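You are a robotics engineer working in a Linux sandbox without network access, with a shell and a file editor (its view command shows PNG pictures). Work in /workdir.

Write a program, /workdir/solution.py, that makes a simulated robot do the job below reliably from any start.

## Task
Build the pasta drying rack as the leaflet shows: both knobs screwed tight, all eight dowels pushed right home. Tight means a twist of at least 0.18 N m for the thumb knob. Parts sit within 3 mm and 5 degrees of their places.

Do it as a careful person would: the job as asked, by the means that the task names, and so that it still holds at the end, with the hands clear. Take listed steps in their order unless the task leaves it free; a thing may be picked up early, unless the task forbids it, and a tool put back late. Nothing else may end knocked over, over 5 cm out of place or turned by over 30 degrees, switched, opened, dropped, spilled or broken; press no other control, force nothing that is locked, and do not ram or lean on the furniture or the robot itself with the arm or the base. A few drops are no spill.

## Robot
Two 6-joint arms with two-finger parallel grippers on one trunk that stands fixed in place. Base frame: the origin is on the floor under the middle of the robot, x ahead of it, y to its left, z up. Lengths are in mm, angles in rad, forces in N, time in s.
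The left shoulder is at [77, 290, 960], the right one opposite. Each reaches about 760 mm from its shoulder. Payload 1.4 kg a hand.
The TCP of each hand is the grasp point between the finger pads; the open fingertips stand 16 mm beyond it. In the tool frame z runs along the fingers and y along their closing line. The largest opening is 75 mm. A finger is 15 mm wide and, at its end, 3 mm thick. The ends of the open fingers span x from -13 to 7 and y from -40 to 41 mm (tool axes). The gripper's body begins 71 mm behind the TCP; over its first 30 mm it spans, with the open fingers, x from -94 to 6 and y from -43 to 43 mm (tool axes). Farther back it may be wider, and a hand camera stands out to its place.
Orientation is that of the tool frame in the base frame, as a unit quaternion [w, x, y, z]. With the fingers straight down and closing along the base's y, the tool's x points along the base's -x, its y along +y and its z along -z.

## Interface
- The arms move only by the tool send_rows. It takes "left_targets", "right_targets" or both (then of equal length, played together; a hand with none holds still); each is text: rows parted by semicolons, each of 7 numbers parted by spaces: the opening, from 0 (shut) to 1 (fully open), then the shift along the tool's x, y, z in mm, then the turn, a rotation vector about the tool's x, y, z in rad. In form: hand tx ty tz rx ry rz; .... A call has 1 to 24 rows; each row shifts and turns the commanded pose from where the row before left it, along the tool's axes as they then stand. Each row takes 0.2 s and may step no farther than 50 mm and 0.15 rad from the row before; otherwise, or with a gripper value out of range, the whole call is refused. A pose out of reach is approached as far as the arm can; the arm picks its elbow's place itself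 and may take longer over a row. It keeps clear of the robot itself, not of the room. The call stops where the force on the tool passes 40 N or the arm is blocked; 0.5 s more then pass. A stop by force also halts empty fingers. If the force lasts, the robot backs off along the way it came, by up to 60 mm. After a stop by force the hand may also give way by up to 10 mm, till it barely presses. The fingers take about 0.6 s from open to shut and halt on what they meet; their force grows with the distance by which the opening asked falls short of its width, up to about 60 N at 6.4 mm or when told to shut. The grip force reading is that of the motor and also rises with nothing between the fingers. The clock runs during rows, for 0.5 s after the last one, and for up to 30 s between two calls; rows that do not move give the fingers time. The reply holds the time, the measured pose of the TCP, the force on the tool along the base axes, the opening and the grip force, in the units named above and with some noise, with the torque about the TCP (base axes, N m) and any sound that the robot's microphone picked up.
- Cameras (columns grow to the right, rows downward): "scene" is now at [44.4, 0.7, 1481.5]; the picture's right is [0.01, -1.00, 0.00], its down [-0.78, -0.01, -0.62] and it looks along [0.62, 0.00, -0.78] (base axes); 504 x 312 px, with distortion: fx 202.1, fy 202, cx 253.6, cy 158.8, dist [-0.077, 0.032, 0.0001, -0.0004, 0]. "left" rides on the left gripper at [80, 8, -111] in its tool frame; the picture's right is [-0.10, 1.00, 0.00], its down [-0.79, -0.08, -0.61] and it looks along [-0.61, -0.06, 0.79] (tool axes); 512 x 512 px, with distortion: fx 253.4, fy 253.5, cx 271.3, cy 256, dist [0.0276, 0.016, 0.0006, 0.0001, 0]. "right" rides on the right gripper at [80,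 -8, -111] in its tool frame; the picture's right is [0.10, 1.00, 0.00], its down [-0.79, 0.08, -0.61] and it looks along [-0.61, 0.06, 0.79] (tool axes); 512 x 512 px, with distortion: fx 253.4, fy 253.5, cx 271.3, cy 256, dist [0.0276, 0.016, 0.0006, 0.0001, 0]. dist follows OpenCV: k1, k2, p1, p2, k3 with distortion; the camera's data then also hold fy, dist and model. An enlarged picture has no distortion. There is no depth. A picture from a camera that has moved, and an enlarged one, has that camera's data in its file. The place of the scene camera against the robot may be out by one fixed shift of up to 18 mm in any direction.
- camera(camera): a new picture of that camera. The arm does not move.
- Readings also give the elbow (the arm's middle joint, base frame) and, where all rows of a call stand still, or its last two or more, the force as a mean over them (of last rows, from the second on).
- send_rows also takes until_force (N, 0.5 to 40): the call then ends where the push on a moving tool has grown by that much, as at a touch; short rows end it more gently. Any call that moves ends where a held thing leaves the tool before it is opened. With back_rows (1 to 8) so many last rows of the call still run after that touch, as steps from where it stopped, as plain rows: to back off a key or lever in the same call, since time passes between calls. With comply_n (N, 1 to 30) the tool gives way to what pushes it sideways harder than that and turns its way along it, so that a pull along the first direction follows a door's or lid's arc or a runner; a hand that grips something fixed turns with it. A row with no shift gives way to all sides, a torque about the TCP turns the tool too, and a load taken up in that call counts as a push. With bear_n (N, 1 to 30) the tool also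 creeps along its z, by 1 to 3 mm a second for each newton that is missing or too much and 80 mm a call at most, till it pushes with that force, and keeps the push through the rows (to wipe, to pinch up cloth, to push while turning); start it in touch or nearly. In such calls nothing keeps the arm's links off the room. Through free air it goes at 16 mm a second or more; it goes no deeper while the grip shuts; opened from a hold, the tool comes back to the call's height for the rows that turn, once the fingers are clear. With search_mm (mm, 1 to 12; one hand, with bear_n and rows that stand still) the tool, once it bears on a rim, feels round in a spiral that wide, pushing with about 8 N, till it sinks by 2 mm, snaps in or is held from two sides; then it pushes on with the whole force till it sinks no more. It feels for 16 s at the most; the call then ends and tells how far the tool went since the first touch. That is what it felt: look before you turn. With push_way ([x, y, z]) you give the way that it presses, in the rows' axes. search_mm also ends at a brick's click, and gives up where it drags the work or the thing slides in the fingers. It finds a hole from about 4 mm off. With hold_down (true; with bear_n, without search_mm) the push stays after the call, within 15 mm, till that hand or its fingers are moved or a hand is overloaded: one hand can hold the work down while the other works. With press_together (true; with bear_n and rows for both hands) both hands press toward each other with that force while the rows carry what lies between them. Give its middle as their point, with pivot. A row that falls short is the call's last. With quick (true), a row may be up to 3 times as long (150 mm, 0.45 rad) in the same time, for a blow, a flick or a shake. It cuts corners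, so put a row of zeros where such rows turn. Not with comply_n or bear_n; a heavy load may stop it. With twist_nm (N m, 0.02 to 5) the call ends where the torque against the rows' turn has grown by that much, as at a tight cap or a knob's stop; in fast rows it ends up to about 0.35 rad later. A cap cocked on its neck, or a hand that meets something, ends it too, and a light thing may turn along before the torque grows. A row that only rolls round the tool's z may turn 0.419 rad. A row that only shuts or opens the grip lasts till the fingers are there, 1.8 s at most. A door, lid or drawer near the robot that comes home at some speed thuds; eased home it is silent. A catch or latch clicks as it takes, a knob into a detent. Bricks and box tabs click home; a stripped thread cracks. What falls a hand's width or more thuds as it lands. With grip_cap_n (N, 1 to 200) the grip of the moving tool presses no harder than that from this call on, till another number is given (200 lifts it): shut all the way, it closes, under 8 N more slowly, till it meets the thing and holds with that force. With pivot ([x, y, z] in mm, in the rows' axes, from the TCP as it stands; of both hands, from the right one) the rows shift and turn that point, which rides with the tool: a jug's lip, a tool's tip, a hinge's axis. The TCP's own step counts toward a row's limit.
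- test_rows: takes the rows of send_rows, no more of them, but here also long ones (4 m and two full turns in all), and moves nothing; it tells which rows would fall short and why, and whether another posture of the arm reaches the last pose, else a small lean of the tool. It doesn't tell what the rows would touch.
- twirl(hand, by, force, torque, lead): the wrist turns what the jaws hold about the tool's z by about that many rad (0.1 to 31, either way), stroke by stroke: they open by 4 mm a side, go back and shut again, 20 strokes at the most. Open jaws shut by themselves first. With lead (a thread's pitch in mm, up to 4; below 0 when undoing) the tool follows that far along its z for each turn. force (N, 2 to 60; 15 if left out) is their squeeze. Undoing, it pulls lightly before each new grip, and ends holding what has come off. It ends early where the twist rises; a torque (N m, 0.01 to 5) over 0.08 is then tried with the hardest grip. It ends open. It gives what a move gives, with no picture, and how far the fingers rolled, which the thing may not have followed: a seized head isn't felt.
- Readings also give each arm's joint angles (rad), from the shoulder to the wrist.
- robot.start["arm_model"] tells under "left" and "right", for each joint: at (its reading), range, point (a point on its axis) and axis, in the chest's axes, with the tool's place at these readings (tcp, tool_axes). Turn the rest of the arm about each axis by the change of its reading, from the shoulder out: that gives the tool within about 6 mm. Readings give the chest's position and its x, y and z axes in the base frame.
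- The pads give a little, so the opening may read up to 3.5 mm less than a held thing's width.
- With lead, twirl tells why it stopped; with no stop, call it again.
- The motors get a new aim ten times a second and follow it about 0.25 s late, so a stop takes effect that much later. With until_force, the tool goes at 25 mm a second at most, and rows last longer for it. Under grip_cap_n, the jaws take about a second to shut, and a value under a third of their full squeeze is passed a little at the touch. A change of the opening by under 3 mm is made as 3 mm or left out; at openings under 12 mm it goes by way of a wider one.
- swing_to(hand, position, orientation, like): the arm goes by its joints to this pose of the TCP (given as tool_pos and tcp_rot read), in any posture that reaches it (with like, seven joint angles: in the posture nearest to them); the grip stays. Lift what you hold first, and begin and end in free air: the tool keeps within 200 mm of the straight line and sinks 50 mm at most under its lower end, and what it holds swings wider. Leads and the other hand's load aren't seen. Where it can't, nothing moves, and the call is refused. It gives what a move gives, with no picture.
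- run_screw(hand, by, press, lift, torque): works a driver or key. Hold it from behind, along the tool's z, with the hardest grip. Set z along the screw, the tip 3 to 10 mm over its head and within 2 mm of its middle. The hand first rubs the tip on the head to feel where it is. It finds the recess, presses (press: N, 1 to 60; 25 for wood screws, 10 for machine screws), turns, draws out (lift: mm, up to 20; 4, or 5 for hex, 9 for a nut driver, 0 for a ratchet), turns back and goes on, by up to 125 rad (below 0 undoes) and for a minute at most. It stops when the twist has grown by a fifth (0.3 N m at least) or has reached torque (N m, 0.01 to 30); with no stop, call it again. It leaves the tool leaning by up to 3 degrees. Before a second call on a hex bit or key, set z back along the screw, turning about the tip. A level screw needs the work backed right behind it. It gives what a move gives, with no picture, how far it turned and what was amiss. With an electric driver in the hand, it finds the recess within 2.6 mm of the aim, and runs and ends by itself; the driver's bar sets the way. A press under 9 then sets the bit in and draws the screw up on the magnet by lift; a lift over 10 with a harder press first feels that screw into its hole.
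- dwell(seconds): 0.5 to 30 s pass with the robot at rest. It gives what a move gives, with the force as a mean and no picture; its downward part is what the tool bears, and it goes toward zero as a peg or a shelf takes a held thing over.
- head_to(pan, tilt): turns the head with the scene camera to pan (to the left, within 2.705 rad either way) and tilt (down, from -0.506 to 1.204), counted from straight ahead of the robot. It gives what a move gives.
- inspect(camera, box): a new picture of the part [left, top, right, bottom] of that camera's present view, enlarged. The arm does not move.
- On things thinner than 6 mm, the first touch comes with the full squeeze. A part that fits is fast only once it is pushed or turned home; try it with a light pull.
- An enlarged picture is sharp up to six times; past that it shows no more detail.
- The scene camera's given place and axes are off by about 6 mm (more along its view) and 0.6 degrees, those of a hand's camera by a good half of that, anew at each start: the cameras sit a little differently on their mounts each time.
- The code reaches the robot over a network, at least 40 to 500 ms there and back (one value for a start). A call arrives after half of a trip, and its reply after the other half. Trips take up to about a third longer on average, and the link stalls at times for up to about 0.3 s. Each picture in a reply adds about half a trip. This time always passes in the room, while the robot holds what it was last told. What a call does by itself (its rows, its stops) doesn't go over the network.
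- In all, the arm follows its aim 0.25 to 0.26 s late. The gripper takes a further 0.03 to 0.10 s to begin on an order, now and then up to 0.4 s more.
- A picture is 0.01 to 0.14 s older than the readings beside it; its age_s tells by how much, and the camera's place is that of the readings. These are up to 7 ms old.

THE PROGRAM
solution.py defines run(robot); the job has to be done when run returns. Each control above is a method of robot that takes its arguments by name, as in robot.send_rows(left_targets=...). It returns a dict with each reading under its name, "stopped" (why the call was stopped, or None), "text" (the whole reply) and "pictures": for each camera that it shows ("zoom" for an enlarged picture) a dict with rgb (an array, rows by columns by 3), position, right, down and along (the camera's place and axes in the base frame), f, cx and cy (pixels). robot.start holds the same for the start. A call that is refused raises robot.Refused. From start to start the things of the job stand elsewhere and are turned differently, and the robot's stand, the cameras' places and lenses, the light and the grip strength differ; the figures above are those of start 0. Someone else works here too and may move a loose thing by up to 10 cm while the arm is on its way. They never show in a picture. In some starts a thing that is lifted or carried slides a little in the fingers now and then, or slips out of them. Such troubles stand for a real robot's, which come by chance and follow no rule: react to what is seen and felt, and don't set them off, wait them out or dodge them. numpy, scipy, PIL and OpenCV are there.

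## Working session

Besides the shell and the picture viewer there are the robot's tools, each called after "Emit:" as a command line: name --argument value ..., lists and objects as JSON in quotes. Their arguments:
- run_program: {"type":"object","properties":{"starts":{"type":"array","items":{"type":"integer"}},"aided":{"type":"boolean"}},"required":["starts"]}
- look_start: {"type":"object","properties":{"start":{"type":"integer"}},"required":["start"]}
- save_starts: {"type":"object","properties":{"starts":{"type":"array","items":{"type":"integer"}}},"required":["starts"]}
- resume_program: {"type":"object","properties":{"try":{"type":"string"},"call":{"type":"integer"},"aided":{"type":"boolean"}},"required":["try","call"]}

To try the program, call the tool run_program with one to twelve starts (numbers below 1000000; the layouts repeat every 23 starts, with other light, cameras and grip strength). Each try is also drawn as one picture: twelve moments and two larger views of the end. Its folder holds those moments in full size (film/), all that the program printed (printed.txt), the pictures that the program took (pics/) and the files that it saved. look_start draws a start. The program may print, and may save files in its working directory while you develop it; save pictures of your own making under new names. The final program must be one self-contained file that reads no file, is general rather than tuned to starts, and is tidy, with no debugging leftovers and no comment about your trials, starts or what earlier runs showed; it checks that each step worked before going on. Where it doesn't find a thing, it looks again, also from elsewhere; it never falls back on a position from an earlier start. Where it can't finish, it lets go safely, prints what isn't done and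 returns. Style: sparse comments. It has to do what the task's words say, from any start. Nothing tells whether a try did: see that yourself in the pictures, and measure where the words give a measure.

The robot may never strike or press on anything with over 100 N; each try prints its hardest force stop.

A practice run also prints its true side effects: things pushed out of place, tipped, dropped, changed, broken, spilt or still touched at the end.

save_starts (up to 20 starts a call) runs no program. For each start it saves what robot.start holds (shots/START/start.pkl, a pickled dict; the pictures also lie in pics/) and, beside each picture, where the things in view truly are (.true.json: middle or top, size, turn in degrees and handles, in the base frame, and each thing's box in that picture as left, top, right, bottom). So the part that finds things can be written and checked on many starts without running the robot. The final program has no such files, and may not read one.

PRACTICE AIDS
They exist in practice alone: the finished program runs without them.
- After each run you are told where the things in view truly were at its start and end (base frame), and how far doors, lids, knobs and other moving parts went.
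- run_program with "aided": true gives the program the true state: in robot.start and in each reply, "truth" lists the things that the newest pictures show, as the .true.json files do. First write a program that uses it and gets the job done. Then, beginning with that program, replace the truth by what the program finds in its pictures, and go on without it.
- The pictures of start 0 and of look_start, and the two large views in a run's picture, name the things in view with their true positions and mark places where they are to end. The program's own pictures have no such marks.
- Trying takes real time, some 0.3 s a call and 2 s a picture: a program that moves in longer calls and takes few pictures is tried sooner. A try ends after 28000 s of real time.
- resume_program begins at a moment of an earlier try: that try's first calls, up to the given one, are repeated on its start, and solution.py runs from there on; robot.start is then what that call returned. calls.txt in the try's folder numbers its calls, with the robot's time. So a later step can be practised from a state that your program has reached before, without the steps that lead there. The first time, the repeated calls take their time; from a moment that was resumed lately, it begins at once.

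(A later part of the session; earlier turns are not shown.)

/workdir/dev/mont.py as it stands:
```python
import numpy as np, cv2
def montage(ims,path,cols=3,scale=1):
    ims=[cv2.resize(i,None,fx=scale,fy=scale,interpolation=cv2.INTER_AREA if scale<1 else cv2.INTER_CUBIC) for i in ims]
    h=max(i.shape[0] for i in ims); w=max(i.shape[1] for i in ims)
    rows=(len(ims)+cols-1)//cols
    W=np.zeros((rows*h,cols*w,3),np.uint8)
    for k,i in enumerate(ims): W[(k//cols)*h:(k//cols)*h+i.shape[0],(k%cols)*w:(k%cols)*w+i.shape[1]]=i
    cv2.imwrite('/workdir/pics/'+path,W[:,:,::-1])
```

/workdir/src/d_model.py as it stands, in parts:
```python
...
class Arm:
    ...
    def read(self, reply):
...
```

```bash
cd /workdir; cat src/i_hand.py src/j_feed.py src/k_build.py; cat dev/dbg.py dev/ed.py dev/show.py; cat solution.py; python3 tab.py
```

```text
from h_scene import *

JOSTLED = spread((1.5, 1.5, 0), (0, 0, 1))
IN_GRIP = spread((0.6, 2.5, 0.6), (1.5, 1, 2))
SLIDES = spread((0.5, 0.05, 0.5), (0.1, 0.6, 0.1))


class Handler(Scene):
    """Grips parts and brings them to their places."""

    def margin(self, arm, poses):
        return arm.ik(np.array(poses))[1].min()

    def pick(self, arm, body, grip, opening, width, pins, back=45.0):
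        """Takes a body with the tool at the pose grip of its frame; pins are its points that end midway between the pads."""
        self.travel(arm, body.pose() @ grip @ shift(0, 0, -back), opening)
        body.loosen(JOSTLED, flat(body.point()))
        report = self.look(apply(body.pose(), body.shape.corners), [arm.camera], 15)
        if report.get(body, (0, 0))[0] < 0.6:
            raise Trouble(f"the {body.name} is not where it was")
        X = body.pose() @ grip
        self.line(arm, X @ shift(0, 0, -20))
        self.line(arm, X, 10)
        self.settle(arm, X, 1.0)
        self.grip(arm, 0)
        if not width - 4.5 < arm.width < width + 2:
            raise Trouble(f"the {body.name} is not in the fingers")
        body.attach(arm)
        body.loosen(IN_GRIP, arm.pose())
        for point in pins:
            body.pin(np.array(point, float), EY, 0.0, 0.25)

    def hand_for(self, arm, body, X):
        """The tool pose that puts a held body at X."""
        return X @ inv(body.pose()) @ arm.pose()
from i_hand import *


class Feed:
    """Leads a held part along a line to its place, and learns on the way what friction and sag leave over."""

    def __init__(self, job, arm, body, goal, tip, way):
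        self.job, self.arm, self.body, self.goal = job, arm, body, goal
        self.tip, self.local_way, self.trim = np.array(tip, float), np.array(way, float), np.zeros(6)
        self.out = self.distance()

    def way(self):
        return self.goal()[:3, :3] @ self.local_way

    def miss(self):
        G, X = self.goal(), self.body.pose()
        return apply(G, self.tip) - apply(X, self.tip), gap(X, G)[1]

    def distance(self):
        return self.miss()[0] @ self.way()

    def aside(self):
        return self.miss()[0] - self.way() * self.distance()

    def hand(self, out, side=0.0):
        G = self.goal()
        X = shift(self.trim[:3] + side - self.way() * out) @ turn_about(apply(G, self.tip), self.trim[3:]) @ G
        return self.job.hand_for(self.arm, self.body, X)

    def aim(self, out, force=0.0, side=0.0):
        return self.job.aim_for(self.arm, self.hand(out, side), [(self.way() * force, self.body.point(*self.tip))])

    def move(self, out, force=0.0, pace=10.0):
        self.out = out
        return self.job.play({self.arm: self.job.steps(self.arm.aim, self.aim(out, force), pace, 0.04)})

    def approach(self, until, step, gain, lag=9.0):
        """Steps on until so far from home; False if something holds it up."""
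        while self.distance() > until:
            if self.distance() - self.out > lag:
                return False
            self.trim += gain * np.r_[self.aside(), self.miss()[1]]
            self.move(self.out - step)
        return True

    def wiggle(self, force, radius):
        u = unit(np.cross(self.way(), [0.6, 0.5, 0.6]))
        turns = np.linspace(0, 1, 17)[1:]
        sides = [(u * np.cos(t * 4.5 * np.pi) + np.cross(self.way(), u) * np.sin(t * 4.5 * np.pi)) * radius * np.sin(t * np.pi) ** 0.6
                 for t in turns * 0.999]
        self.move(self.distance() - 3, force)
        self.job.play({self.arm: [self.aim(self.out, force, side) for side in sides]})

    def enter(self, mouth, look, tries=8):
        """Brings the tip into a hole whose mouth lies so far from home, looking and starting anew when it meets the rim."""
        for _ in range(tries):
            self.move(mouth + 20)
            self.approach(mouth + 9, 2.0, 0.35)
            look()
            if self.approach(mouth + 2.5, 1.2, 0.22):
                if self.approach(mouth - 4.5, 2.0, 0.0):
                    return
                self.wiggle(2.5, 4.0)
                if self.distance() < mouth - 4.5:
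                    return
            self.move(self.distance() + 3)
        raise Trouble(f"the {self.body.name} would not go in")
from j_feed import *

POST_GRIP = 142.0
SEATED = spread((0.2, 0.2, 0.1), (0.4, 0.4, 0.8))
NUDGED = spread((0.4, 0.4, 0), (0, 0, 0.2))


class Builder(Handler):
    def cameras(self):
        return [self.left.camera, self.right.camera, self.world.head]

    def release(self, arm, body, parent, local, sigmas, opening, back=60.0):
        self.grip(arm, opening)
        body.place(parent, local, sigmas)
        self.line(arm, arm.pose() @ shift(0, 0, -back), 15)

    def drag(self, arm, post, seat, target):
        """Slides the foot to a pose by the post that the hand holds."""
        foot_now = lambda: post.pose() @ inv(seat)
        level = lambda X: flat(np.r_[X[:2, 3], self.foot.point()[2]], heading(X))
        start, trim = level(foot_now()), np.zeros(4)
        d, w = gap(start, target)
        count = int(max(np.linalg.norm(d) / 20, abs(w[2]) / 0.1)) + 1
        for k in range(1, count + 4):
            wanted = between(start, target, min(k / count, 1)) @ seat
            X = shift(trim[:3]) @ wanted @ flat((0, 0, 0), trim[3])
            pull = unit(d) * 1.2 * (k <= count)
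            self.play({arm: self.steps(arm.aim, self.aim_for(arm, self.hand_for(arm, post, X), [(pull, post.point())]), 5, 0.03)})
            miss, turn = gap(post.pose(), wanted)
            print('   drag', k, miss, turn / DEG)
            trim += 0.4 * np.r_[miss[:2], 0, turn[2]]
        self.foot.place(self.board, inv(self.board.pose()) @ level(foot_now()), spread((2, 2, 0.1), (0.06, 0.06, 2)))

    def set_post(self, post, x, target=None):
        arm, seat = self.right, shift(x, 0, FOOT[2] / 2 - TENON)
        self.pick(arm, post, pose(tool_axes(0, 35 * DEG), (-3, 0, POST_GRIP)), 50, 24, [(0, 0, POST_GRIP)])
        self.line(arm, shift(0, 0, 50) @ arm.pose(), 10)
        feed = Feed(self, arm, post, lambda: self.foot.pose() @ seat, (0, 0, 0), -EZ)
        self.travel(arm, feed.hand(TENON + 20))

        def look():
            post.loosen(SLIDES, arm.pose())
            self.foot.loosen(NUDGED)
            mouth = self.foot.point(x, 0, 10)
            self.look([mouth, post.point(0, 0, 50)], self.cameras(), 35, [post, self.foot])
            print('   doubt', post.doubt(self.foot, (0, 0, 0)))

        self.vantage(self.left, self.foot.point(x, 0, 14), -75, 35, 240)
        self.look(apply(post.pose(), post.shape.corners), self.cameras(), 15)
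        look()
        feed.enter(TENON, look)
        feed.trim[:3] -= feed.aside() * 0.7
        feed.approach(1.0, 3.0, 0.0)
        for force in (4, 8, 11):
            feed.move(feed.distance() - 2, force)
        feed.move(feed.distance() - 1)
        look()
        if feed.distance() > 2:
            raise Trouble("the post is not down in its socket")
        if target is not None:
            self.drag(arm, post, seat, target)
        self.release(arm, post, self.foot, seat, SEATED, 50)
        look()

    def set_beam(self):
        arm, beam, seat = self.left, self.beam, shift(0, 0, FOOT[2] / 2 - TENON + POST_TOP + BEAM[2] / 2)
        self.pick(arm, beam, pose(tool_axes(0, 52 * DEG), (-5, 0, 6)), 70, BEAM[1], [(-5, 0, 6)])
        self.line(arm, shift(0, 0, 50) @ arm.pose(), 10)
        mouth = STUD_TOP - POST_TOP
        feed = Feed(self, arm, beam, lambda: self.foot.pose() @ seat, (0, 0, -BEAM[2] / 2), -EZ)
        self.travel(arm, feed.hand(mouth + 20))
        tops = [post.point(0, 0, STUD_TOP) for post in self.posts]

        def look():
            beam.loosen(SLIDES, arm.pose())
            self.foot.loosen(NUDGED)
            for post in self.posts:
                top = post.point(0, 0, STUD_TOP)
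                self.look([top + EZ * 35, top - EZ * 60], [self.right.camera, self.world.head], 30, [beam, self.foot] + self.posts)
            print('   doubt', [beam.doubt(post, (x, 0, -15)) for post, x in zip(self.posts, (100, -100))])

        self.feed = feed
        self.vantage(self.right, np.mean(tops, 0), 75, -8, 270)
        self.look(apply(beam.pose(), beam.shape.corners), self.cameras(), 40)
        look()
        feed.enter(mouth, look, 3)
import sys,pickle,time,os,glob,traceback; sys.path.insert(0,'/workdir/src')
import importlib
last=sorted(glob.glob('/workdir/src/[a-z]_*.py'))[-1]
globals().update({k:v for k,v in vars(importlib.import_module(os.path.basename(last)[:-3])).items() if not k.startswith('__')})
from mont import montage
np.set_printoptions(precision=2,suppress=True,linewidth=200)
def overlay(w,view,bodies=None):
    bodies=[b for b in bodies or w.bodies if b.known and b.shape.colour]
    im=view.rgb.astype(np.uint8).copy()
    s=w.matches(view,bodies,3)
    for u,o,st,sg in zip(s['uv'],s['offset'],s['strength'],s['sigma']):
        ok=st>.2 and abs(o)<0.8+1.3*sg
        cv2.circle(im,tuple((u*16).astype(int).tolist()),14,(0,255,0) if ok else (255,0,255),-1,cv2.LINE_AA,4)
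    return im
CENTRE={'post':(0,0,112),'knob':(0,0,8.5),'board':(0,0,2)}
def compare(job,names=None):
    out=[]
    for b in job.world.bodies:
        if not b.shape.colour or not b.known or (names and b.name not in names): continue
        c=b.point(*CENTRE.get(b.name,(0,0,0)))
        ts=[t for t in job.truth.values() if t['name'].endswith(b.name)]
        if ts:
            t=min(ts,key=lambda t:np.linalg.norm(c-t['centre']))
            out.append('%s %s'%(b.name,np.round(c-t['centre'],1)))
    print('  est-true:',' '.join(out))
def watch(job,pics=True,fits=True):
    """Logs fits, calls and overlays of a job."""
    job.truth={}; job.count=0; job.nfit=0; t0=time.time()
    os.makedirs('ov',exist_ok=True)
    fit=job.world.fit; call=job.call
    def call2(name,**k):
        r=call(name,**k); job.count+=1
        if r.get('truth') is not None and 'pictures' in r and r['pictures']:
            if job.truth_clock!=job.reply['clock']: job.truth={}
            job.truth_clock=job.reply['clock']
            for t in r['truth']: job.truth[t['name'],tuple(t['centre'])]=t
        if r.get('stopped'): print('  [%d] STOPPED'%job.count,r['stopped'])
        return r
    def fit2(views,bodies=None,*a):
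        t=time.time(); rep=fit(views,bodies,*a); job.nfit+=1
        if fits: print('  fit%d [%d] %s t=%.0f (%.1fs) s=%.1f'%(job.nfit,job.count,'+'.join(v.camera.name[0]+'%.0f'%(v.f[0]/250) for v in views),job.reply['clock'],time.time()-t,job.world.surprise),' '.join('%s:%.2f/%d'%(b.name[:2],a,n) for b,(a,n) in rep.items() if n>2))
        if pics:
            for i,v in enumerate(views): cv2.imwrite('ov/%03d_%d.jpg'%(job.nfit,i),overlay(job.world,v,bodies)[:,:,::-1],[1,92])
        return rep
    job.truth_clock=-1; job.call=call2; job.world.fit=fit2; job.world.surprise=0
def arms(job):
    for a in (job.left,job.right):
        sd=np.sqrt(np.diag(job.world.filter.P))
        print('  ',a.side,a.value[:3],a.value[3:14]/DEG,'sd',sd[a.index][:3],sd[a.index][3:14]/DEG,'cam',a.camera.value[:3,3],sd[a.camera.index][:3],a.camera.cast)
def save(job,name):
    """Checkpoint for resume_program."""
    d={k:v for k,v in job.__dict__.items() if k not in ('robot','call')}
    fit=job.world.__dict__.pop('fit')
    os.makedirs('/workdir/ck',exist_ok=True)
    pickle.dump(d,open('/workdir/ck/%s.pkl'%name,'wb'))
    job.world.fit=fit
    print('CHECKPOINT',name,'call',job.count,'t',job.reply['clock'])
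def load(cls,robot,name,**k):
    job=cls.__new__(cls); job.__dict__.update(pickle.load(open('/workdir/ck/%s.pkl'%name,'rb'))); job.robot=robot
    c,n=job.count,job.nfit
    print('LOADED',name,'call',c,'t',job.reply['clock'],'robot t',robot.start.get('clock'))
    watch(job,**k); job.count,job.nfit=c,n
    return job
def st(job,a,tag=''):
    r=job.reply
    print('  [%d] %s pos'%(job.count,tag),a.pose()[:3,3],'lag',gap(a.read_pose,a.aim)[0],gap(a.read_pose,a.aim)[1]/DEG,'F',job.force(a),'M',r[a.side+'_moment'],'w',a.width,r[a.side+'_finger_force'])
def say(job):
    print('   >>',' | '.join(l for l in job.reply['text'].split('\n') if not l.startswith(('left_','right_','chest','head'))))
def tofile():
    sys.stdout=open('log.txt','w',buffering=1)
def fs(f,tag=''):
    a=f.arm; j=f.job
    print('  [%d] %s out %.1f dist %.1f aside'%(j.count,tag,f.out,f.distance()),f.aside().round(1),'ang',(f.miss()[1]/DEG).round(1),'trim',f.trim[:3].round(1),(f.trim[3:]/DEG).round(1),'F',j.force(a),'w %.1f'%a.width)
def trace():
    mv=Feed.move
    def move(self,out,force=0.0,*a,**k):
        r=mv(self,out,force,*a,**k); fs(self,'F%g'%force); return r
    Feed.move=move
def truth(job,names):
    job.view(job.world.head); compare(job,names)
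    print('  true:',[(t['name'][-5:],t['centre'],t['yaw'],t['tilt']) for t in job.truth.values() if t['name'].split()[-1] in names])
def sub(f,a,b,n=1):
    f=f if '/' in f else __import__('glob').glob('/workdir/src/%s_*.py'%f)[0]
    s=open(f).read(); assert a in s,(f,a); open(f,'w').write(s.replace(a,b,n))
import sys,glob,cv2
from mont import montage
run=sorted(glob.glob('/workdir/runs/%03d_*'%int(sys.argv[1])))[0]
fs=[]
for a in sys.argv[2:]:
    if a.startswith('p'): fs+=sorted(glob.glob(run+'/pics/%03d_*.png'%int(a[1:])))
    elif '_' in a: n,i=a.split('_'); fs+=glob.glob(run+'/ov/%03d_%s.jpg'%(int(n),i))
    else: fs+=sorted(glob.glob(run+'/ov/%03d_*.jpg'%int(a)))
print([f.split('/')[-1] for f in fs])
montage([cv2.imread(f)[:,:,::-1] for f in fs],'m.png',3 if len(fs)!=4 else 2)
import sys; sys.path.insert(0,'/workdir/dev')
from dbg import *
def run(robot):
    tofile()
    j=load(Builder,robot,'posts7')
    j.posts.sort(key=lambda p:-p.point()[0])
    j.park(j.left); j.park(j.right)
    j.set_beam(); del j.feed
    truth(j,['post','foot','beam'])
    j.park(j.left)
    save(j,'beam7'); trace()
    k=max(j.knobs,key=lambda k:k.point()[0])
    j.start_knob(k,j.posts[0]); j.trim=j.feed.trim; j.out=j.feed.out; del j.feed
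    truth(j,['knob'])
    save(j,'knob7')
== 0 [302.9, 137.3, 973.8] [267.0, -460.4, 996.3] [0.009, 0.899] [0.0, 0.0, 960.0]
    blue work board [581.0, 16.0, 754.0] [840.0, 320.0, 28.0] -90.0
    pasta rack beam [471.0, 155.0, 767.0] [44.0, 240.0, 30.0] 78.0
    pasta rack foot [495.0, 1.0, 762.0] [120.0, 250.0, 20.0] -88.0
    pasta rack post [683.0, -193.0, 864.0] [24.0, 24.0, 224.0] -90.0
    pasta rack post [683.0, -113.0, 864.0] [24.0, 24.0, 224.0] -90.0
    thumb knob [432.0, -150.0, 760.0] [32.0, 32.0, 17.0] -31.0
    thumb knob [621.0, -136.0, 760.0] [32.0, 32.0, 17.0] -23.0
    dowels [((464, 315), -179.0), ((469, -285), -180.0), ((504, 315), -179.0), ((509, -285), -180.0), ((544, 316), -179.0), ((549, -284), -180.0), ((584, 316), -179.0), ((589, -284), -180.0)]
== 1 [224.1, 503.0, 972.7] [291.8, -417.8, 1001.2] [0.166, 0.937] [0.0, 0.1, 960.0]
    pasta rack beam [525.0, 263.0, 767.0] [44.0, 240.0, 30.0] -90.0
    pasta rack foot [526.0, 108.0, 762.0] [120.0, 250.0, 20.0] -90.0
    pasta rack post [606.0, -102.0, 864.0] [24.0, 24.0, 224.0] -90.0
< truncated lines 311-322 >
...349.0, -90.0, 760.0] [32.0, 32.0, 17.0] -6.0
    thumb knob [531.0, -36.0, 760.0] [32.0, 32.0, 17.0] -146.0
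    yellow t-shirt [610.0, -497.0, 772.0] None None
    dowels [((377, 380), -179.0), ((387, -220), -179.0), ((417, 380), -179.0), ((427, -220), -179.0), ((457, 381), -179.0), ((467, -219), -179.0), ((497, 382), -179.0), ((507, -218), -179.0)]
== 3 [303.2, 140.4, 996.7] [304.1, -135.9, 973.9] [0.04, 1.066] [-0.0, -0.2, 959.8]
    blue work board [430.0, 17.0, 754.0] [840.0, 320.0, 28.0] -91.0
    pasta rack beam [473.0, 132.0, 767.0] [44.0, 240.0, 30.0] -83.0
    pasta rack foot [479.0, 9.0, 762.0] [120.0, 250.0, 20.0] 91.0
    pasta rack post [527.0, -194.0, 864.0] [24.0, 24.0, 224.0] -91.0
    pasta rack post [528.0, -114.0, 864.0] [24.0, 24.0, 224.0] -91.0
    thumb knob [218.0, -111.0, 748.0] [32.0, 32.0, 17.0] -69.0
    thumb knob [453.0, -104.0, 760.0] [32.0, 32.0, 17.0] 93.0
    dowels [((311, -281), 179.0), ((320, 319), 179.0), ((351, -282), 179.0), ((360, 318), 179.0), ((391, -282), 179.0), ((400, 318), 179.0), ((431, -283), 179.0), ((440, 317), 179.0)]
== 4 [253.1, 474.8, 972.7] [269.2, -449.5, 971.1] [0.031, 0.932] [-0.0, -0.2, 959.9]
    pasta rack beam [569.0, 176.0, 767.0] [44.0, 240.0, 30.0] -91.0
    pasta rack foot [519.0, 50.0, 762.0] [120.0, 250.0, 20.0] -82.0
    pasta rack post [644.0, -190.0, 864.0] [24.0, 24.0, 224.0] -91.0
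    pasta rack post [645.0, -110.0, 864.0] [24.0, 24.0, 224.0] -91.0
    thumb knob [447.0, -125.0, 760.0] [32.0, 32.0, 17.0] 82.0
    thumb knob [570.0, -139.0, 760.0] [32.0, 32.0, 17.0] -84.0
    dowels [((428, -277), 179.0), ((436, 323), 179.0), ((468, -278), 179.0), ((476, 322), 179.0), ((508, -278), 179.0), ((516, 321), 179.0), ((548, -279), 179.0), ((556, 321), 179.0)]
== 5 [293.2, 161.0, 973.0] [312.6, -119.6, 972.8] [0.108, 1.058] [-0.1, -0.0, 960.1]
    blue work board [438.0, 6.0, 754.0] [840.0, 320.0, 28.0] -90.0
    pasta rack beam [328.0, 109.0, 767.0] [44.0, 240.0, 30.0] 91.0
    pasta rack foot [458.0, 6.0, 762.0] [120.0, 250.0, 20.0] -90.0
    pasta rack post [536.0, -205.0, 864.0] [24.0, 24.0, 224.0] -90.0
    pasta rack post [537.0, -125.0, 864.0] [24.0, 24.0, 224.0] -90.0
    thumb knob [351.0, -100.0, 760.0] [32.0, 32.0, 17.0] -19.0
    thumb knob [485.0, -128.0, 760.0] [32.0, 32.0, 17.0] -44.0
    dowels [((321, -293), 180.0), ((326, 307), 180.0), ((361, -293), 180.0), ((366, 307), 180.0), ((401, -294), 180.0), ((406, 306), 180.0), ((441, -294), 180.0), ((446, 306), 180.0)]
== 6 [298.0, 259.8, 973.4] [294.0, -414.3, 1002.8] [0.375, 0.96] [0.0, 0.0, 959.8]
    blue work board [482.0, 88.0, 754.0] [840.0, 320.0, 28.0] -91.0
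    pasta rack beam [469.0, 266.0, 767.0] [44.0, 240.0, 30.0] 92.0
    pasta rack foot [466.0, 126.0, 762.0] [120.0, 250.0, 20.0] 106.0
    pasta rack post [578.0, -124.0, 864.0] [24.0, 24.0, 224.0] -91.0
    pasta rack post [580.0, -44.0, 864.0] [24.0, 24.0, 224.0] -91.0
    thumb knob [341.0, -67.0, 760.0] [32.0, 32.0, 17.0] 37.0
    thumb knob [524.0, -63.0, 760.0] [32.0, 32.0, 17.0] -65.0
    yellow t-shirt [610.0, -497.0, 772.0] None None
    dowels [((362, -210), 179.0), ((372, 390), 179.0), ((402, -211), 179.0), ((412, 389), 179.0), ((442, -211), 179.0), ((452, 389), 179.0), ((482, -212), 179.0), ((492, 388), 179.0)]
== 7 [298.1, 149.7, 972.9] [313.7, -113.2, 993.5] [0.169, 1.038] [-0.1, -0.1, 960.0]
    blue work board [440.0, 38.0, 754.0] [840.0, 320.0, 28.0] -90.0
    pasta rack beam [459.0, 193.0, 767.0] [44.0, 240.0, 30.0] -90.0
    pasta rack foot [460.0, 38.0, 762.0] [120.0, 250.0, 20.0] -90.0
    pasta rack post [541.0, -171.0, 864.0] [24.0, 24.0, 224.0] -90.0
    pasta rack post [541.0, -91.0, 864.0] [24.0, 24.0, 224.0] -90.0
    thumb knob [303.0, -111.0, 760.0] [32.0, 32.0, 17.0] -24.0
    thumb knob [445.0, -124.0, 760.0] [32.0, 32.0, 17.0] 164.0
    dowels [((323, 337), -180.0), ((327, -263), -180.0), ((363, 338), -180.0), ((367, -262), -180.0), ((403, 338), -180.0), ((407, -262), -180.0), ((443, 338), -180.0), ((447, -262), -180.0)]
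== 8 [232.2, 494.1, 1005.9] [267.8, -49.9, 974.2] [0.089, 0.972] [0.1, -0.0, 960.1]
    blue work board [489.0, 77.0, 754.0] [840.0, 320.0, 28.0] -89.0
    pasta rack beam [505.0, 232.0, 767.0] [44.0, 240.0, 30.0] -89.0
    pasta rack foot [436.0, 90.0, 762.0] [120.0, 250.0, 20.0] 80.0
    pasta rack post [592.0, -51.0, 864.0] [24.0, 24.0, 224.0] -89.0
    pasta rack post [594.0, -131.0, 864.0] [24.0, 24.0, 224.0] -89.0
    thumb knob [347.0, -65.0, 760.0] [32.0, 32.0, 17.0] 54.0
    thumb knob [483.0, -98.0, 760.0] [32.0, 32.0, 17.0] -112.0
    dowels [((366, 374), -179.0), ((381, -226), -179.0), ((406, 375), -179.0), ((421, -225), -179.0), ((446, 376), -179.0), ((461, -224), -179.0), ((486, 377), -179.0), ((501, -223), -179.0)]
== 9 [341.2, 197.9, 974.0] [310.5, -121.0, 973.8] [0.065, 0.939] [-0.0, 0.0, 960.0]
    blue work board [553.0, 15.0, 754.0] [840.0, 320.0, 28.0] -90.0
    pasta rack beam [545.0, 196.0, 767.0] [44.0, 240.0, 30.0] -91.0
    pasta rack foot [554.0, 34.0, 762.0] [120.0, 250.0, 20.0] 106.0
    pasta rack post [652.0, -195.0, 864.0] [24.0, 24.0, 224.0] -90.0
    pasta rack post [653.0, -115.0, 864.0] [24.0, 24.0, 224.0] -90.0
    thumb knob [378.0, -83.0, 755.0] [32.0, 32.0, 17.0] 94.0
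    thumb knob [543.0, -125.0, 760.0] [32.0, 32.0, 17.0] -90.0
    dowels [((437, -285), 180.0), ((438, 315), 180.0), ((477, -285), 180.0), ((478, 315), 180.0), ((517, -285), 180.0), ((518, 315), 180.0), ((557, -285), 180.0), ((558, 315), 180.0)]
== 10 [298.6, 149.3, 1026.3] [256.6, -474.5, 972.5] [-0.091, 0.92] [-0.1, -0.1, 959.9]
    blue work board [538.0, -26.0, 754.0] [840.0, 320.0, 28.0] -88.0
    pasta rack beam [499.0, 114.0, 767.0] [44.0, 240.0, 30.0] 93.0
    pasta rack foot [558.0, -25.0, 762.0] [120.0, 250.0, 20.0] -88.0
    pasta rack post [642.0, -153.0, 864.0] [24.0, 24.0, 224.0] -88.0
    pasta rack post [644.0, -233.0, 864.0] [24.0, 24.0, 224.0] -88.0
    thumb knob [373.0, -111.0, 757.0] [32.0, 32.0, 17.0] -97.0
    thumb knob [553.0, -131.0, 760.0] [32.0, 32.0, 17.0] 80.0
    dowels [((414, 270), -178.0), ((432, -329), -178.0), ((454, 272), -178.0), ((472, -328), -178.0), ((494, 273), -178.0), ((512, -327), -178.0), ((534, 274), -178.0), ((552, -326), -178.0)]
== 11 [271.6, 447.6, 970.3] [309.7, -121.5, 972.7] [-0.04, 0.915] [0.2, 0.0, 959.9]
    blue work board [549.0, -41.0, 754.0] [840.0, 320.0, 28.0] -91.0
    pasta rack beam [571.0, 113.0, 767.0] [44.0, 240.0, 30.0] -91.0
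    pasta rack foot [569.0, -42.0, 762.0] [120.0, 250.0, 20.0] -91.0
    pasta rack post [646.0, -253.0, 864.0] [24.0, 24.0, 224.0] -91.0
    pasta rack post [647.0, -173.0, 864.0] [24.0, 24.0, 224.0] -91.0
    thumb knob [396.0, -127.0, 760.0] [32.0, 32.0, 17.0] -130.0
    thumb knob [552.0, -162.0, 760.0] [32.0, 32.0, 17.0] 15.0
    dowels [((429, -340), 179.0), ((438, 260), 179.0), ((469, -340), 179.0), ((478, 260), 179.0), ((509, -341), 179.0), ((518, 259), 179.0), ((549, -341), 179.0), ((558, 259), 179.0)]
== 12 [295.9, 153.0, 972.5] [320.0, -96.3, 972.8] [0.037, 0.951] [0.0, 0.1, 960.0]
    blue work board [437.0, 21.0, 754.0] [840.0, 320.0, 28.0] -91.0
    pasta rack beam [471.0, 144.0, 767.0] [44.0, 240.0, 30.0] -83.0
    pasta rack foot [457.0, 21.0, 762.0] [120.0, 250.0, 20.0] -91.0
    pasta rack post [533.0, -191.0, 864.0] [24.0, 24.0, 224.0] -91.0
    pasta rack post [535.0, -111.0, 864.0] [24.0, 24.0, 224.0] -91.0
    thumb knob [352.0, -130.0, 760.0] [32.0, 32.0, 17.0] -178.0
    thumb knob [460.0, -145.0, 760.0] [32.0, 32.0, 17.0] -4.0
    dowels [((316, -277), 179.0), ((328, 323), 179.0), ((356, -278), 179.0), ((368, 322), 179.0), ((396, -278), 179.0), ((408, 322), 179.0), ((436, -279), 179.0), ((448, 321), 179.0)]
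== 13 [304.5, 134.5, 973.0] [314.7, -109.8, 972.5] [0.033, 1.021] [-0.1, 0.0, 960.0]
    blue work board [431.0, 10.0, 754.0] [840.0, 320.0, 28.0] -92.0
    pasta rack beam [459.0, 115.0, 767.0] [44.0, 240.0, 30.0] 86.0
    pasta rack foot [451.0, 9.0, 762.0] [120.0, 250.0, 20.0] -92.0
    pasta rack post [523.0, -204.0, 864.0] [24.0, 24.0, 224.0] -92.0
    pasta rack post [526.0, -124.0, 864.0] [24.0, 24.0, 224.0] -92.0
    thumb knob [296.0, -95.0, 760.0] [32.0, 32.0, 17.0] -53.0
    thumb knob [439.0, -108.0, 760.0] [32.0, 32.0, 17.0] -166.0
    dowels [((304, -285), 178.0), ((329, 314), 178.0), ((344, -287), 178.0), ((369, 313), 178.0), ((384, -288), 178.0), ((408, 311), 178.0), ((424, -290), 178.0), ((448, 310), 178.0)]
== 14 [274.5, 450.8, 971.4] [248.2, -473.4, 1022.1] [0.038, 1.004] [0.0, -0.1, 959.9]
    checked towel [624.0, 520.0, 764.0] None None
    pasta rack beam [516.0, 119.0, 767.0] [44.0, 240.0, 30.0] -90.0
    pasta rack foot [516.0, -36.0, 762.0] [120.0, 250.0, 20.0] -90.0
    pasta rack post [596.0, -246.0, 864.0] [24.0, 24.0, 224.0] -90.0
    pasta rack post [596.0, -166.0, 864.0] [24.0, 24.0, 224.0] -90.0
    thumb knob [341.0, -147.0, 760.0] [32.0, 32.0, 17.0] -151.0
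    thumb knob [486.0, -176.0, 760.0] [32.0, 32.0, 17.0] -90.0
    dowels [((381, -336), -180.0), ((381, 264), -180.0), ((421, -336), -180.0), ((421, 264), -180.0), ((461, -336), -180.0), ((461, 264), -180.0), ((501, -336), -180.0), ((501, 264), -180.0)]
== 15 [271.2, 453.8, 971.6] [254.4, -474.4, 972.0] [0.194, 1.037] [-0.0, -0.0, 960.0]
    pasta rack beam [411.0, 116.0, 767.0] [44.0, 240.0, 30.0] 79.0
    pasta rack foot [555.0, -23.0, 762.0] [120.0, 250.0, 20.0] -93.0
    pasta rack post [626.0, -236.0, 864.0] [24.0, 24.0, 224.0] -93.0
    pasta rack post [629.0, -156.0, 864.0] [24.0, 24.0, 224.0] -93.0
    thumb knob [395.0, -164.0, 760.0] [32.0, 32.0, 17.0] -153.0
    thumb knob [544.0, -191.0, 760.0] [32.0, 32.0, 17.0] -4.0
    dowels [((407, -316), 177.0), ((434, 283), 177.0), ((447, -318), 177.0), ((474, 281), 177.0), ((487, -320), 177.0), ((514, 279), 177.0), ((527, -322), 177.0), ((554, 278), 177.0)]
== 16 [310.6, 119.8, 972.6] [307.7, -128.1, 972.9] [-0.077, 0.925] [0.0, 0.1, 960.0]
    blue work board [541.0, -14.0, 754.0] [840.0, 320.0, 28.0] -90.0
    pasta rack beam [450.0, 131.0, 767.0] [44.0, 240.0, 30.0] 74.0
    pasta rack foot [561.0, -14.0, 762.0] [120.0, 250.0, 20.0] -90.0
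    pasta rack post [641.0, -223.0, 864.0] [24.0, 24.0, 224.0] -90.0
    pasta rack post [641.0, -143.0, 864.0] [24.0, 24.0, 224.0] -90.0
    thumb knob [400.0, -175.0, 760.0] [32.0, 32.0, 17.0] -119.0
    thumb knob [539.0, -116.0, 760.0] [32.0, 32.0, 17.0] 31.0
    dowels [((426, 286), -180.0), ((427, -314), -180.0), ((466, 286), -180.0), ((467, -314), -180.0), ((506, 286), -180.0), ((507, -314), -180.0), ((546, 286), -180.0), ((547, -314), -180.0)]
== 17 [236.8, 495.5, 973.2] [285.5, -430.5, 1018.4] [0.363, 1.038] [0.1, 0.0, 960.0]
    pasta rack beam [569.0, 235.0, 767.0] [44.0, 240.0, 30.0] -91.0
    pasta rack foot [518.0, 87.0, 762.0] [120.0, 250.0, 20.0] -103.0
    pasta rack post [645.0, -131.0, 864.0] [24.0, 24.0, 224.0] -91.0
    pasta rack post [646.0, -51.0, 864.0] [24.0, 24.0, 224.0] -91.0
    thumb knob [410.0, -38.0, 760.0] [32.0, 32.0, 17.0] -175.0
    thumb knob [563.0, -88.0, 760.0] [32.0, 32.0, 17.0] 27.0
    dowels [((429, -218), 179.0), ((436, 382), 179.0), ((469, -218), 179.0), ((476, 382), 179.0), ((509, -219), 179.0), ((516, 381), 179.0), ((549, -219), 179.0), ((556, 381), 179.0)]
== 18 [269.3, 458.1, 971.8] [311.1, -122.0, 973.6] [-0.272, 0.979] [0.1, 0.1, 959.9]
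    blue work board [492.0, -29.0, 754.0] [840.0, 320.0, 28.0] -90.0
    checked towel [624.0, 520.0, 764.0] None None
    pasta rack beam [413.0, 148.0, 767.0] [44.0, 240.0, 30.0] -87.0
    pasta rack foot [533.0, 8.0, 762.0] [120.0, 250.0, 20.0] -87.0
    pasta rack post [592.0, -159.0, 864.0] [24.0, 24.0, 224.0] -90.0
    thumb knob [346.0, -157.0, 760.0] [32.0, 32.0, 17.0] -175.0
    thumb knob [524.0, -200.0, 760.0] [32.0, 32.0, 17.0] -137.0
    dowels [((375, 270), -180.0), ((378, -330), -180.0), ((415, 270), -180.0), ((418, -330), -180.0), ((455, 270), -180.0), ((458, -330), -180.0), ((495, 271), -180.0), ((498, -329), -180.0)]
== 19 [259.8, 87.1, 1013.7] [299.5, -147.6, 974.1] [-0.178, 0.974] [0.0, -0.1, 960.0]
    blue work board [534.0, -39.0, 754.0] [840.0, 320.0, 28.0] -92.0
    pasta rack beam [494.0, 110.0, 767.0] [44.0, 240.0, 30.0] 89.0
    pasta rack foot [457.0, -40.0, 762.0] [120.0, 250.0, 20.0] -116.0
    pasta rack post [625.0, -253.0, 864.0] [24.0, 24.0, 224.0] -92.0
    pasta rack post [628.0, -173.0, 864.0] [24.0, 24.0, 224.0] -92.0
    thumb knob [369.0, -190.0, 760.0] [32.0, 32.0, 17.0] -51.0
    thumb knob [538.0, -187.0, 760.0] [32.0, 32.0, 17.0] 178.0
    dowels [((407, -334), 178.0), ((431, 265), 178.0), ((447, -336), 178.0), ((471, 264), 178.0), ((487, -337), 178.0), ((511, 262), 178.0), ((527, -339), 178.0), ((551, 261), 178.0)]
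== 20 [313.9, 111.5, 974.1] [256.7, -465.2, 1016.3] [-0.007, 0.906] [-0.1, 0.2, 959.9]
    blue work board [544.0, -26.0, 754.0] [840.0, 320.0, 28.0] -89.0
    pasta rack beam [563.0, 129.0, 767.0] [44.0, 240.0, 30.0] -89.0
    pasta rack foot [551.0, -2.0, 762.0] [120.0, 250.0, 20.0] 76.0
    pasta rack post [646.0, -235.0, 864.0] [24.0, 24.0, 224.0] -89.0
    pasta rack post [646.0, -155.0, 864.0] [24.0, 24.0, 224.0] -89.0
    thumb knob [407.0, -160.0, 760.0] [32.0, 32.0, 17.0] 76.0
    thumb knob [552.0, -148.0, 760.0] [32.0, 32.0, 17.0] 2.0
    dowels [((426, 273), -179.0), ((432, -327), -179.0), ((466, 273), -179.0), ((472, -327), -179.0), ((506, 274), -179.0), ((512, -326), -179.0), ((546, 274), -179.0), ((552, -326), -179.0)]
== 21 [311.1, 120.0, 974.0] [266.4, -456.0, 971.6] [-0.11, 0.97] [0.1, 0.0, 959.8]
    blue work board [541.0, 29.0, 754.0] [840.0, 320.0, 28.0] -88.0
    pasta rack beam [463.0, 137.0, 767.0] [44.0, 240.0, 30.0] 94.0
    pasta rack foot [470.0, 22.0, 762.0] [120.0, 250.0, 20.0] 94.0
    pasta rack post [645.0, -98.0, 864.0] [24.0, 24.0, 224.0] -88.0
    pasta rack post [647.0, -177.0, 864.0] [24.0, 24.0, 224.0] -88.0
    thumb knob [432.0, -132.0, 760.0] [32.0, 32.0, 17.0] 78.0
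    thumb knob [599.0, -140.0, 760.0] [32.0, 32.0, 17.0] -137.0
    dowels [((416, 325), -178.0), ((435, -274), -178.0), ((456, 327), -178.0), ((475, -273), -178.0), ((496, 328), -178.0), ((515, -272), -178.0), ((536, 329), -178.0), ((555, -270), -178.0)]
== 22 [312.9, 115.8, 972.8] [308.3, -128.4, 994.9] [-0.229, 1.005] [0.1, -0.1, 959.9]
    blue work board [445.0, -41.0, 754.0] [840.0, 320.0, 28.0] -89.0
    pasta rack beam [421.0, 109.0, 767.0] [44.0, 240.0, 30.0] 90.0
    pasta rack foot [465.0, -41.0, 762.0] [120.0, 250.0, 20.0] -89.0
    pasta rack post [547.0, -169.0, 864.0] [24.0, 24.0, 224.0] -89.0
    pasta rack post [549.0, -249.0, 864.0] [24.0, 24.0, 224.0] -89.0
    thumb knob [367.0, -182.0, 760.0] [32.0, 32.0, 17.0] -89.0
    thumb knob [461.0, -149.0, 760.0] [32.0, 32.0, 17.0] 89.0
    dowels [((326, 257), -179.0), ((335, -343), -179.0), ((366, 258), -179.0), ((375, -342), -179.0), ((406, 258), -179.0), ((415, -341), -179.0), ((446, 259), -179.0), ((455, -341), -179.0)]
```

```bash
cd /workdir; tail -c 120 /tmp/e.py; python3 - <<'E'
s=open('/tmp/e.py').read()
i=s.index('import sys; sys.path') if 'import sys; sys.path' in s else len(s)
print(repr(s[-200:]))
E
printf "''')\n" >> /tmp/e.py; PYTHONPATH=/workdir/dev python3 /tmp/e.py && cd src && python3 -c "import k_build; print(dir(k_build.Builder)[-12:])"; tail -50 /workdir/src/k_build.py
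```

```text
ach(8.5, 1.2, 0.22)
        feed.approach(2, 1.5, 0, 7)
        look()
        self.feed, self.span = feed, (low, high)
'.move(26)\n        feed.approach(15, 2.0, 0.35)\n        look()\n        feed.approach(8.5, 1.2, 0.22)\n        feed.approach(2, 1.5, 0, 7)\n        look()\n        self.feed, self.span = feed, (low, high)\n'
['play', 'release', 'room', 'set_beam', 'set_post', 'settle', 'start_knob', 'steps', 'sweep', 'travel', 'vantage', 'view']
        feed.approach(1.0, 3.0, 0.0)
        for force in (3, 6):
            feed.move(feed.distance() - 2, force)
        feed.move(feed.distance() - 1)
        look()
        if feed.distance() > 2:
            raise Trouble("the beam is not down on the posts")
        self.release(arm, beam, self.foot, seat, spread((0.5, 1, 0.2), (0.3, 0.1, 0.4)), 70)
        look()

    def sweep(self, arm, X, axis, limit=62 * DEG):
        """How far the tool can swing each way from X about an upright axis."""
        angles = np.arange(-150, 151, 3) * DEG
        Q, margin = arm.ik(np.array([turn_about(axis, EZ * a) @ X for a in angles]))
        good = angles[margin > 0.12]
        return good.min(), good.max()

    def knob_grip(self, yaw, pitch):
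        R = tool_axes(yaw, pitch)
        return pose(R, EZ * 2.0 - R @ (6, 0, 16))

    def start_knob(self, knob, post):
        arm, pitch = self.right, 50 * DEG
        d = knob.point() - arm.points[0]
        grip = self.knob_grip(np.arctan2(d[1], d[0]) - heading(knob.pose()), pitch)
        self.pick(arm, knob, grip, 55, 31, [(0, 0, 2), (0, 0, 12)], 40)
        self.line(arm, shift(0, 0, 40) @ arm.pose(), 10)
        seat = lambda yaw: post.pose() @ flat((0, 0, POST_TOP + BEAM[2]), yaw)
        low, high = self.sweep(arm, self.hand_for(arm, knob, shift(0, 0, 25) @ seat(0)), post.point())
        print('sweep', low / DEG, high / DEG)
        feed = Feed(self, arm, knob, lambda: seat(high), (0, 0, 0), -EZ)
        self.travel(arm, feed.hand(26))
        top = post.point(0, 0, STUD_TOP)

        def look():
            knob.loosen(SLIDES, arm.pose())
            self.look([top + EZ * 35, top - EZ * 30], self.cameras(), 30, [knob, self.beam, post])
            print('   doubt', knob.doubt(post, (0, 0, 0)))

        self.vantage(self.left, top, -30, 12, 240)
        look()
        self.vantage(self.left, top, -90, 12, 240)
        look()
        feed.move(26)
        feed.approach(15, 2.0, 0.35)
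        look()
        feed.approach(8.5, 1.2, 0.22)
        feed.approach(2, 1.5, 0, 7)
        look()
        self.feed, self.span = feed, (low, high)
```

Emit:
resume_program --try "023_start7" --call 140 --aided true

```text
start 7: the program ran to its end; ended at 323 s after 109 calls; force stops 0; side effects: pasta knob is still touched; picture: runs/026_start7/film.png
truly, at the start (base frame, mm): pasta rack foot middle [460.0, 38.0, 762.0], turned -90.0 degrees; pasta rack post middle [541.0, -91.0, 864.0], turned -90.0 degrees; pasta rack post middle [541.0, -171.0, 864.0], turned -90.0 degrees; pasta rack beam middle [459.0, 193.0, 767.0], turned -90.0 degrees; drying dowel middle [323.0, 337.0, 766.0], turned -180.0 degrees; drying dowel middle [363.0, 338.0, 766.0], turned -180.0 degrees; drying dowel middle [403.0, 338.0, 766.0], turned -180.0 degrees; drying dowel middle [443.0, 338.0, 766.0], turned -180.0 degrees; drying dowel middle [327.0, -263.0, 766.0], turned -180.0 degrees; drying dowel middle [367.0, -262.0, 766.0], turned -180.0 degrees; drying dowel middle [407.0, -262.0, 766.0], turned -180.0 degrees; drying dowel middle [447.0, -262.0, 766.0], turned -180.0 degrees; thumb knob middle [445.0, -124.0, 760.0], turned 164.0 degrees; thumb knob middle [303.0, -111.0, 760.0], turned -24.0 degrees; blue work board middle [440.0, 38.0, 754.0], turned -90.0 degrees
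truly, at the end (base frame, mm): pasta rack foot middle [403.0, 21.0, 762.0], turned -86.0 degrees; pasta rack post middle [503.0, 29.0, 866.0], turned -86.0 degrees; pasta rack post middle [303.0, 14.0, 866.0], turned -86.0 degrees; pasta rack beam middle [403.0, 21.0, 957.0], turned -86.0 degrees; drying dowel middle [323.0, 337.0, 766.0], turned -180.0 degrees; drying dowel middle [363.0, 338.0, 766.0], turned -180.0 degrees; drying dowel middle [403.0, 338.0, 766.0], turned -180.0 degrees; drying dowel middle [443.0, 338.0, 766.0], turned -180.0 degrees; drying dowel middle [327.0, -263.0, 766.0], turned -180.0 degrees; drying dowel middle [367.0, -262.0, 766.0], turned -180.0 degrees; drying dowel middle [407.0, -262.0, 766.0], turned -180.0 degrees; drying dowel middle [447.0, -262.0, 766.0], turned -180.0 degrees; thumb knob middle [503.0, 29.0, 986.0], turned -158.0 degrees; thumb knob middle [303.0, -111.0, 760.0], turned -24.0 degrees; blue work board middle [440.0, 38.0, 754.0], turned -90.0 degrees; pasta rack leaflet middle [753.0, 162.0, 873.0], turned -97.0 degrees
```

```bash
cd /workdir; cat runs/026_start7/log.txt | cut -c1-220; tail -3 runs/026_start7/calls.txt | cut -c1-200
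```

```text
LOADED posts7 call 140 t 186.1 robot t 188.5
  fit44 [144] l1 t=200 (0.3s) s=1.3 bo:0.92/45 fo:0.88/76 be:1.00/137 po:1.00/64 do:0.66/13 do:0.81/17
  fit45 [154] l1+r2+s2 t=215 (0.4s) s=2.6 bo:0.96/32 fo:1.00/30 be:0.98/307 po:0.83/68 po:0.89/49 do:0.82/8 do:0.79/26 do:0.97/10 do:0.94/26 kn:0.82/20
  fit46 [156] r3+s5 t=215 (0.3s) s=1.0 be:0.99/185 po:0.94/92
  fit47 [158] r3+s5 t=215 (0.2s) s=2.4 be:0.98/192 fo:1.00/70 po:0.93/131
   doubt [array([0.3 , 0.39, 0.12]), array([0.16, 0.25, 0.14])]
  fit48 [166] r3+s5 t=226 (0.2s) s=0.9 be:0.99/188 po:0.93/92
  fit49 [168] r3+s5 t=226 (0.2s) s=1.4 be:0.97/198 fo:1.00/69 po:0.95/127
   doubt [array([0.27, 0.37, 0.09]), array([0.14, 0.22, 0.11])]
  fit50 [196] r3+s5 t=259 (0.2s) s=3.8 be:0.93/194 po:0.99/68
  fit51 [198] r3+s5 t=259 (0.2s) s=2.1 be:0.81/206 fo:1.00/57 po:0.98/86
   doubt [array([0.22, 0.34, 0.08]), array([0.12, 0.2 , 0.08])]
  fit52 [202] r3+s5 t=264 (0.2s) s=2.8 be:0.92/208 po:0.78/68
  fit53 [204] r3+s5 t=264 (0.2s) s=2.1 be:0.78/208 fo:1.00/48 po:0.95/68
   doubt [array([0.21, 0.33, 0.08]), array([0.12, 0.2 , 0.08])]
  est-true: foot [ 3.2 -4.8  0.1] beam [ 2.4 -4.9  0.7] post [ 3.2 -4.2  0.7] post [ 2.8 -5.6  0.3]
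  true: [(' foot', [403.0, 21.0, 762.0], -86.0, 0), (' post', [503.0, 28.0, 866.0], -86.0, 0), (' post', [303.0, 14.0, 866.0], -86.0, 0), (' beam', [404.0, 21.0, 957.0], -86.0, 0)]
CHECKPOINT beam7 call 206 t 271.4
  fit54 [208] r5 t=274 (0.1s) s=1.4 bo:1.00/8 fo:0.79/10 kn:0.92/144
sweep -18.0 36.0
  fit55 [220] l4+r2+s5 t=292 (0.3s) s=1.6 kn:0.97/94 be:0.97/431 po:1.00/34
   doubt [0.36 0.5  0.22]
  fit56 [224] l4+r2+s5 t=297 (0.2s) s=3.4 kn:0.97/116 be:0.98/430 po:0.99/30
   doubt [0.36 0.55 0.16]
  [225] F0 out 26.0 dist 27.2 aside [-1.   1.6 -0. ] ang [0.2 0.5 0.4] trim [0. 0. 0.] [0. 0. 0.] F [-2.5 -1.8 -1.3] w 30.3
  [226] F0 out 24.0 dist 27.0 aside [-0.7  1.3 -0. ] ang [0.1 0.5 0.2] trim [-0.3  0.6 -0. ] [0.1 0.2 0.2] F [-0.9 -0.9 -0.9] w 30.3
  [227] F0 out 22.0 dist 22.3 aside [1.1 1.3 0. ] ang [ 0.4 -0.4  0.1] trim [-0.6  1.  -0. ] [0.1 0.4 0.2] F [-3.9 -2.7 -2.4] w 30.3
  [228] F0 out 20.0 dist 17.4 aside [0.4 0.6 0. ] ang [ 0.2 -0.7  0.2] trim [-0.2  1.5  0. ] [0.2 0.2 0.3] F [2.5 1.5 0.8] w 30.3
  [229] F0 out 18.0 dist 16.5 aside [0.1 0.1 0. ] ang [ 0.2 -0.6  0. ] trim [-0.   1.7  0. ] [ 0.3 -0.   0.3] F [1.1 0.4 1.5] w 30.3
  [230] F0 out 16.0 dist 10.3 aside [ 0.2 -0.8 -0. ] ang [ 0.1 -0.5  0.1] trim [-0.   1.7  0. ] [ 0.4 -0.2  0.4] F [11.1  5.   4.3] w 30.3
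  fit57 [233] l4+r2+s5 t=306 (0.2s) s=2.6 kn:0.98/113 be:0.74/403 po:0.98/36
   doubt [0.36 0.57 0.17]
  [234] F0 out 14.8 dist 10.7 aside [0.1 0.2 0. ] ang [ 0.1 -0.3 -0. ] trim [0.1 1.8 0. ] [ 0.4 -0.4  0.4] F [3.9 2.1 1.8] w 30.3
  [235] F0 out 13.6 dist 10.4 aside [-0.5 -0.1 -0. ] ang [ 0.  -0.2 -0. ] trim [0.2 1.8 0. ] [ 0.5 -0.4  0.4] F [3.4 0.8 2.4] w 30.3
  [236] F0 out 12.4 dist 6.6 aside [0.7 0.6 0. ] ang [ 0.2 -0.5 -0. ] trim [0.1 1.8 0. ] [ 0.5 -0.5  0.4] F [3.  0.9 1.8] w 30.3
  [237] F0 out 10.9 dist 6.1 aside [0.3 1.1 0. ] ang [ 0.2 -0.4  0. ] trim [0.1 1.8 0. ] [ 0.5 -0.5  0.4] F [-4.5 -2.9 -2.9] w 30.3
  [238] F0 out 9.4 dist 6.5 aside [0.7 0.5 0. ] ang [ 0.1 -0.3  0.1] trim [0.1 1.8 0. ] [ 0.5 -0.5  0.4] F [11.8  6.2  5.4] w 30.3
  [239] F0 out 7.9 dist 6.1 aside [0.5 0.8 0. ] ang [ 0.1 -0.3  0.1] trim [0.1 1.8 0. ] [ 0.5 -0.5  0.4] F [3.2 2.5 3.4] w 30.3
  [240] F0 out 6.4 dist 6.3 aside [1.2 0.4 0. ] ang [-0.1 -0.1  0.1] trim [0.1 1.8 0. ] [ 0.5 -0.5  0.4] F [8.3 4.3 5.9] w 30.3
  [241] F0 out 4.9 dist 5.9 aside [1.2 0.8 0. ] ang [-0.2 -0.   0.1] trim [0.1 1.8 0. ] [ 0.5 -0.5  0.4] F [-4.7 -3.3 -0.7] w 30.3
  [242] F0 out 3.4 dist 5.9 aside [1.  0.1 0. ] ang [-0.2  0.1  0. ] trim [0.1 1.8 0. ] [ 0.5 -0.5  0.4] F [2.7 1.2 2.5] w 30.3
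  [243] F0 out 1.9 dist 6.0 aside [1.  0.3 0. ] ang [-0.2  0.1 -0. ] trim [0.1 1.8 0. ] [ 0.5 -0.5  0.4] F [4.1 1.5 3.7] w 30.3
  [244] F0 out 0.4 dist 5.9 aside [1.  0.1 0. ] ang [-0.3  0.2  0.1] trim [0.1 1.8 0. ] [ 0.5 -0.5  0.4] F [2.6 0.8 3.5] w 30.3
  [245] F0 out -1.1 dist 6.0 aside [ 0.7 -0.5  0. ] ang [-0.5  0.2  0.1] trim [0.1 1.8 0. ] [ 0.5 -0.5  0.4] F [2.1 1.  4.1] w 30.3
  fit58 [248] l4+r2+s5 t=321 (0.2s) s=2.1 kn:0.97/112 be:0.75/383 po:1.00/31
   doubt [0.37 0.59 0.16]
  est-true: knob [ 2.1 -6.9  1.4] knob [ 2.2 -4.3  0.6]
  true: [(' knob', [503.0, 29.0, 986.0], -158.0, 0), (' knob', [303.0, -111.0, 760.0], -24.0, 0)]
CHECKPOINT knob7 call 249 t 320.6
247 321.5 s inspect
248 322.1 s inspect
249 322.9 s camera
```

View /workdir/runs/026_start7/film.png

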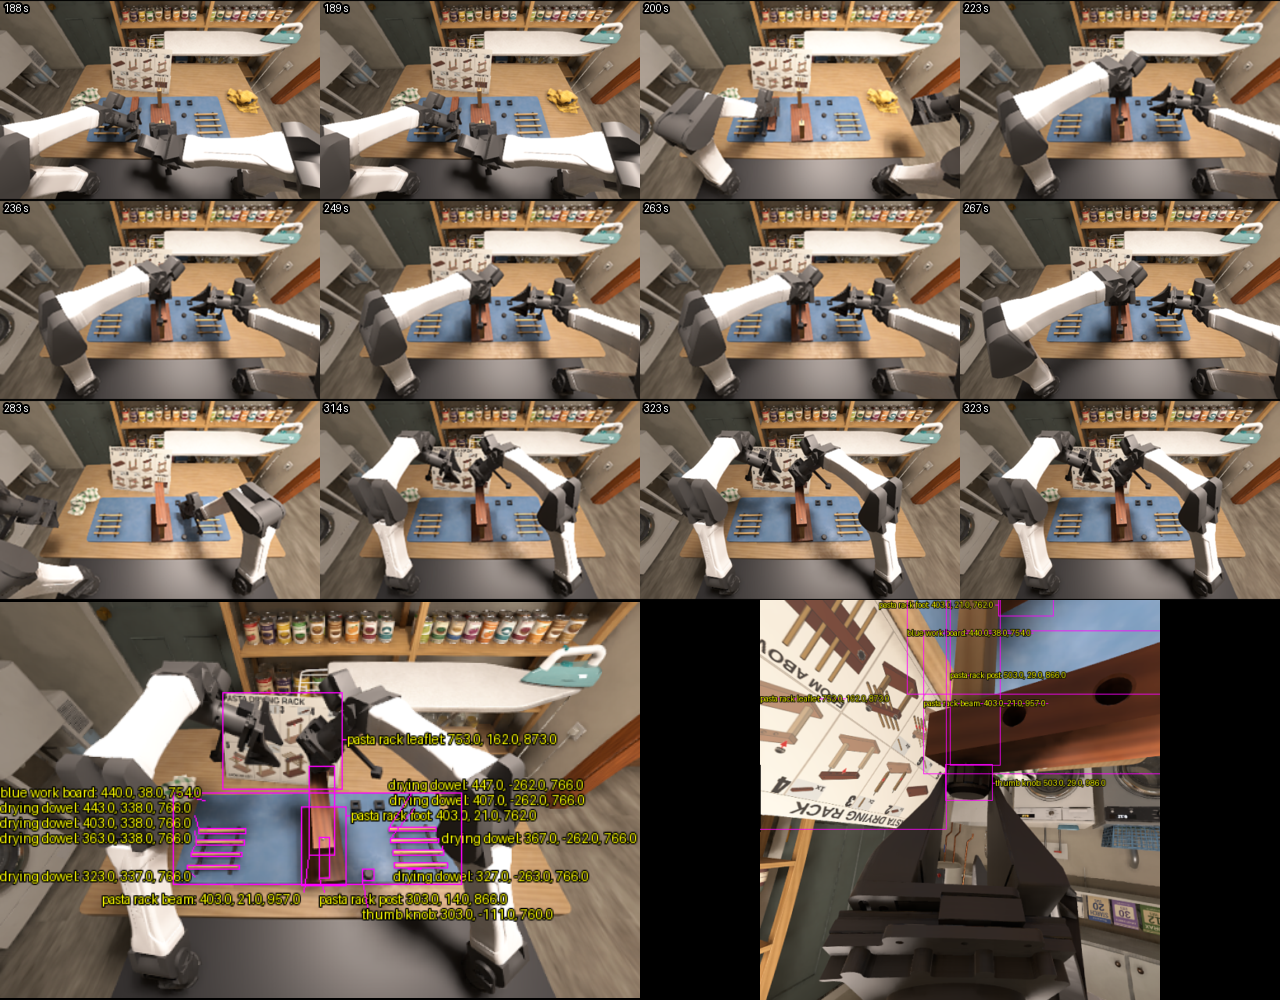

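```bash
cd /workdir/dev; python3 show.py 26 56 58
```

```text
['056_0.jpg', '056_1.jpg', '056_2.jpg', '058_0.jpg', '058_1.jpg', '058_2.jpg']
```

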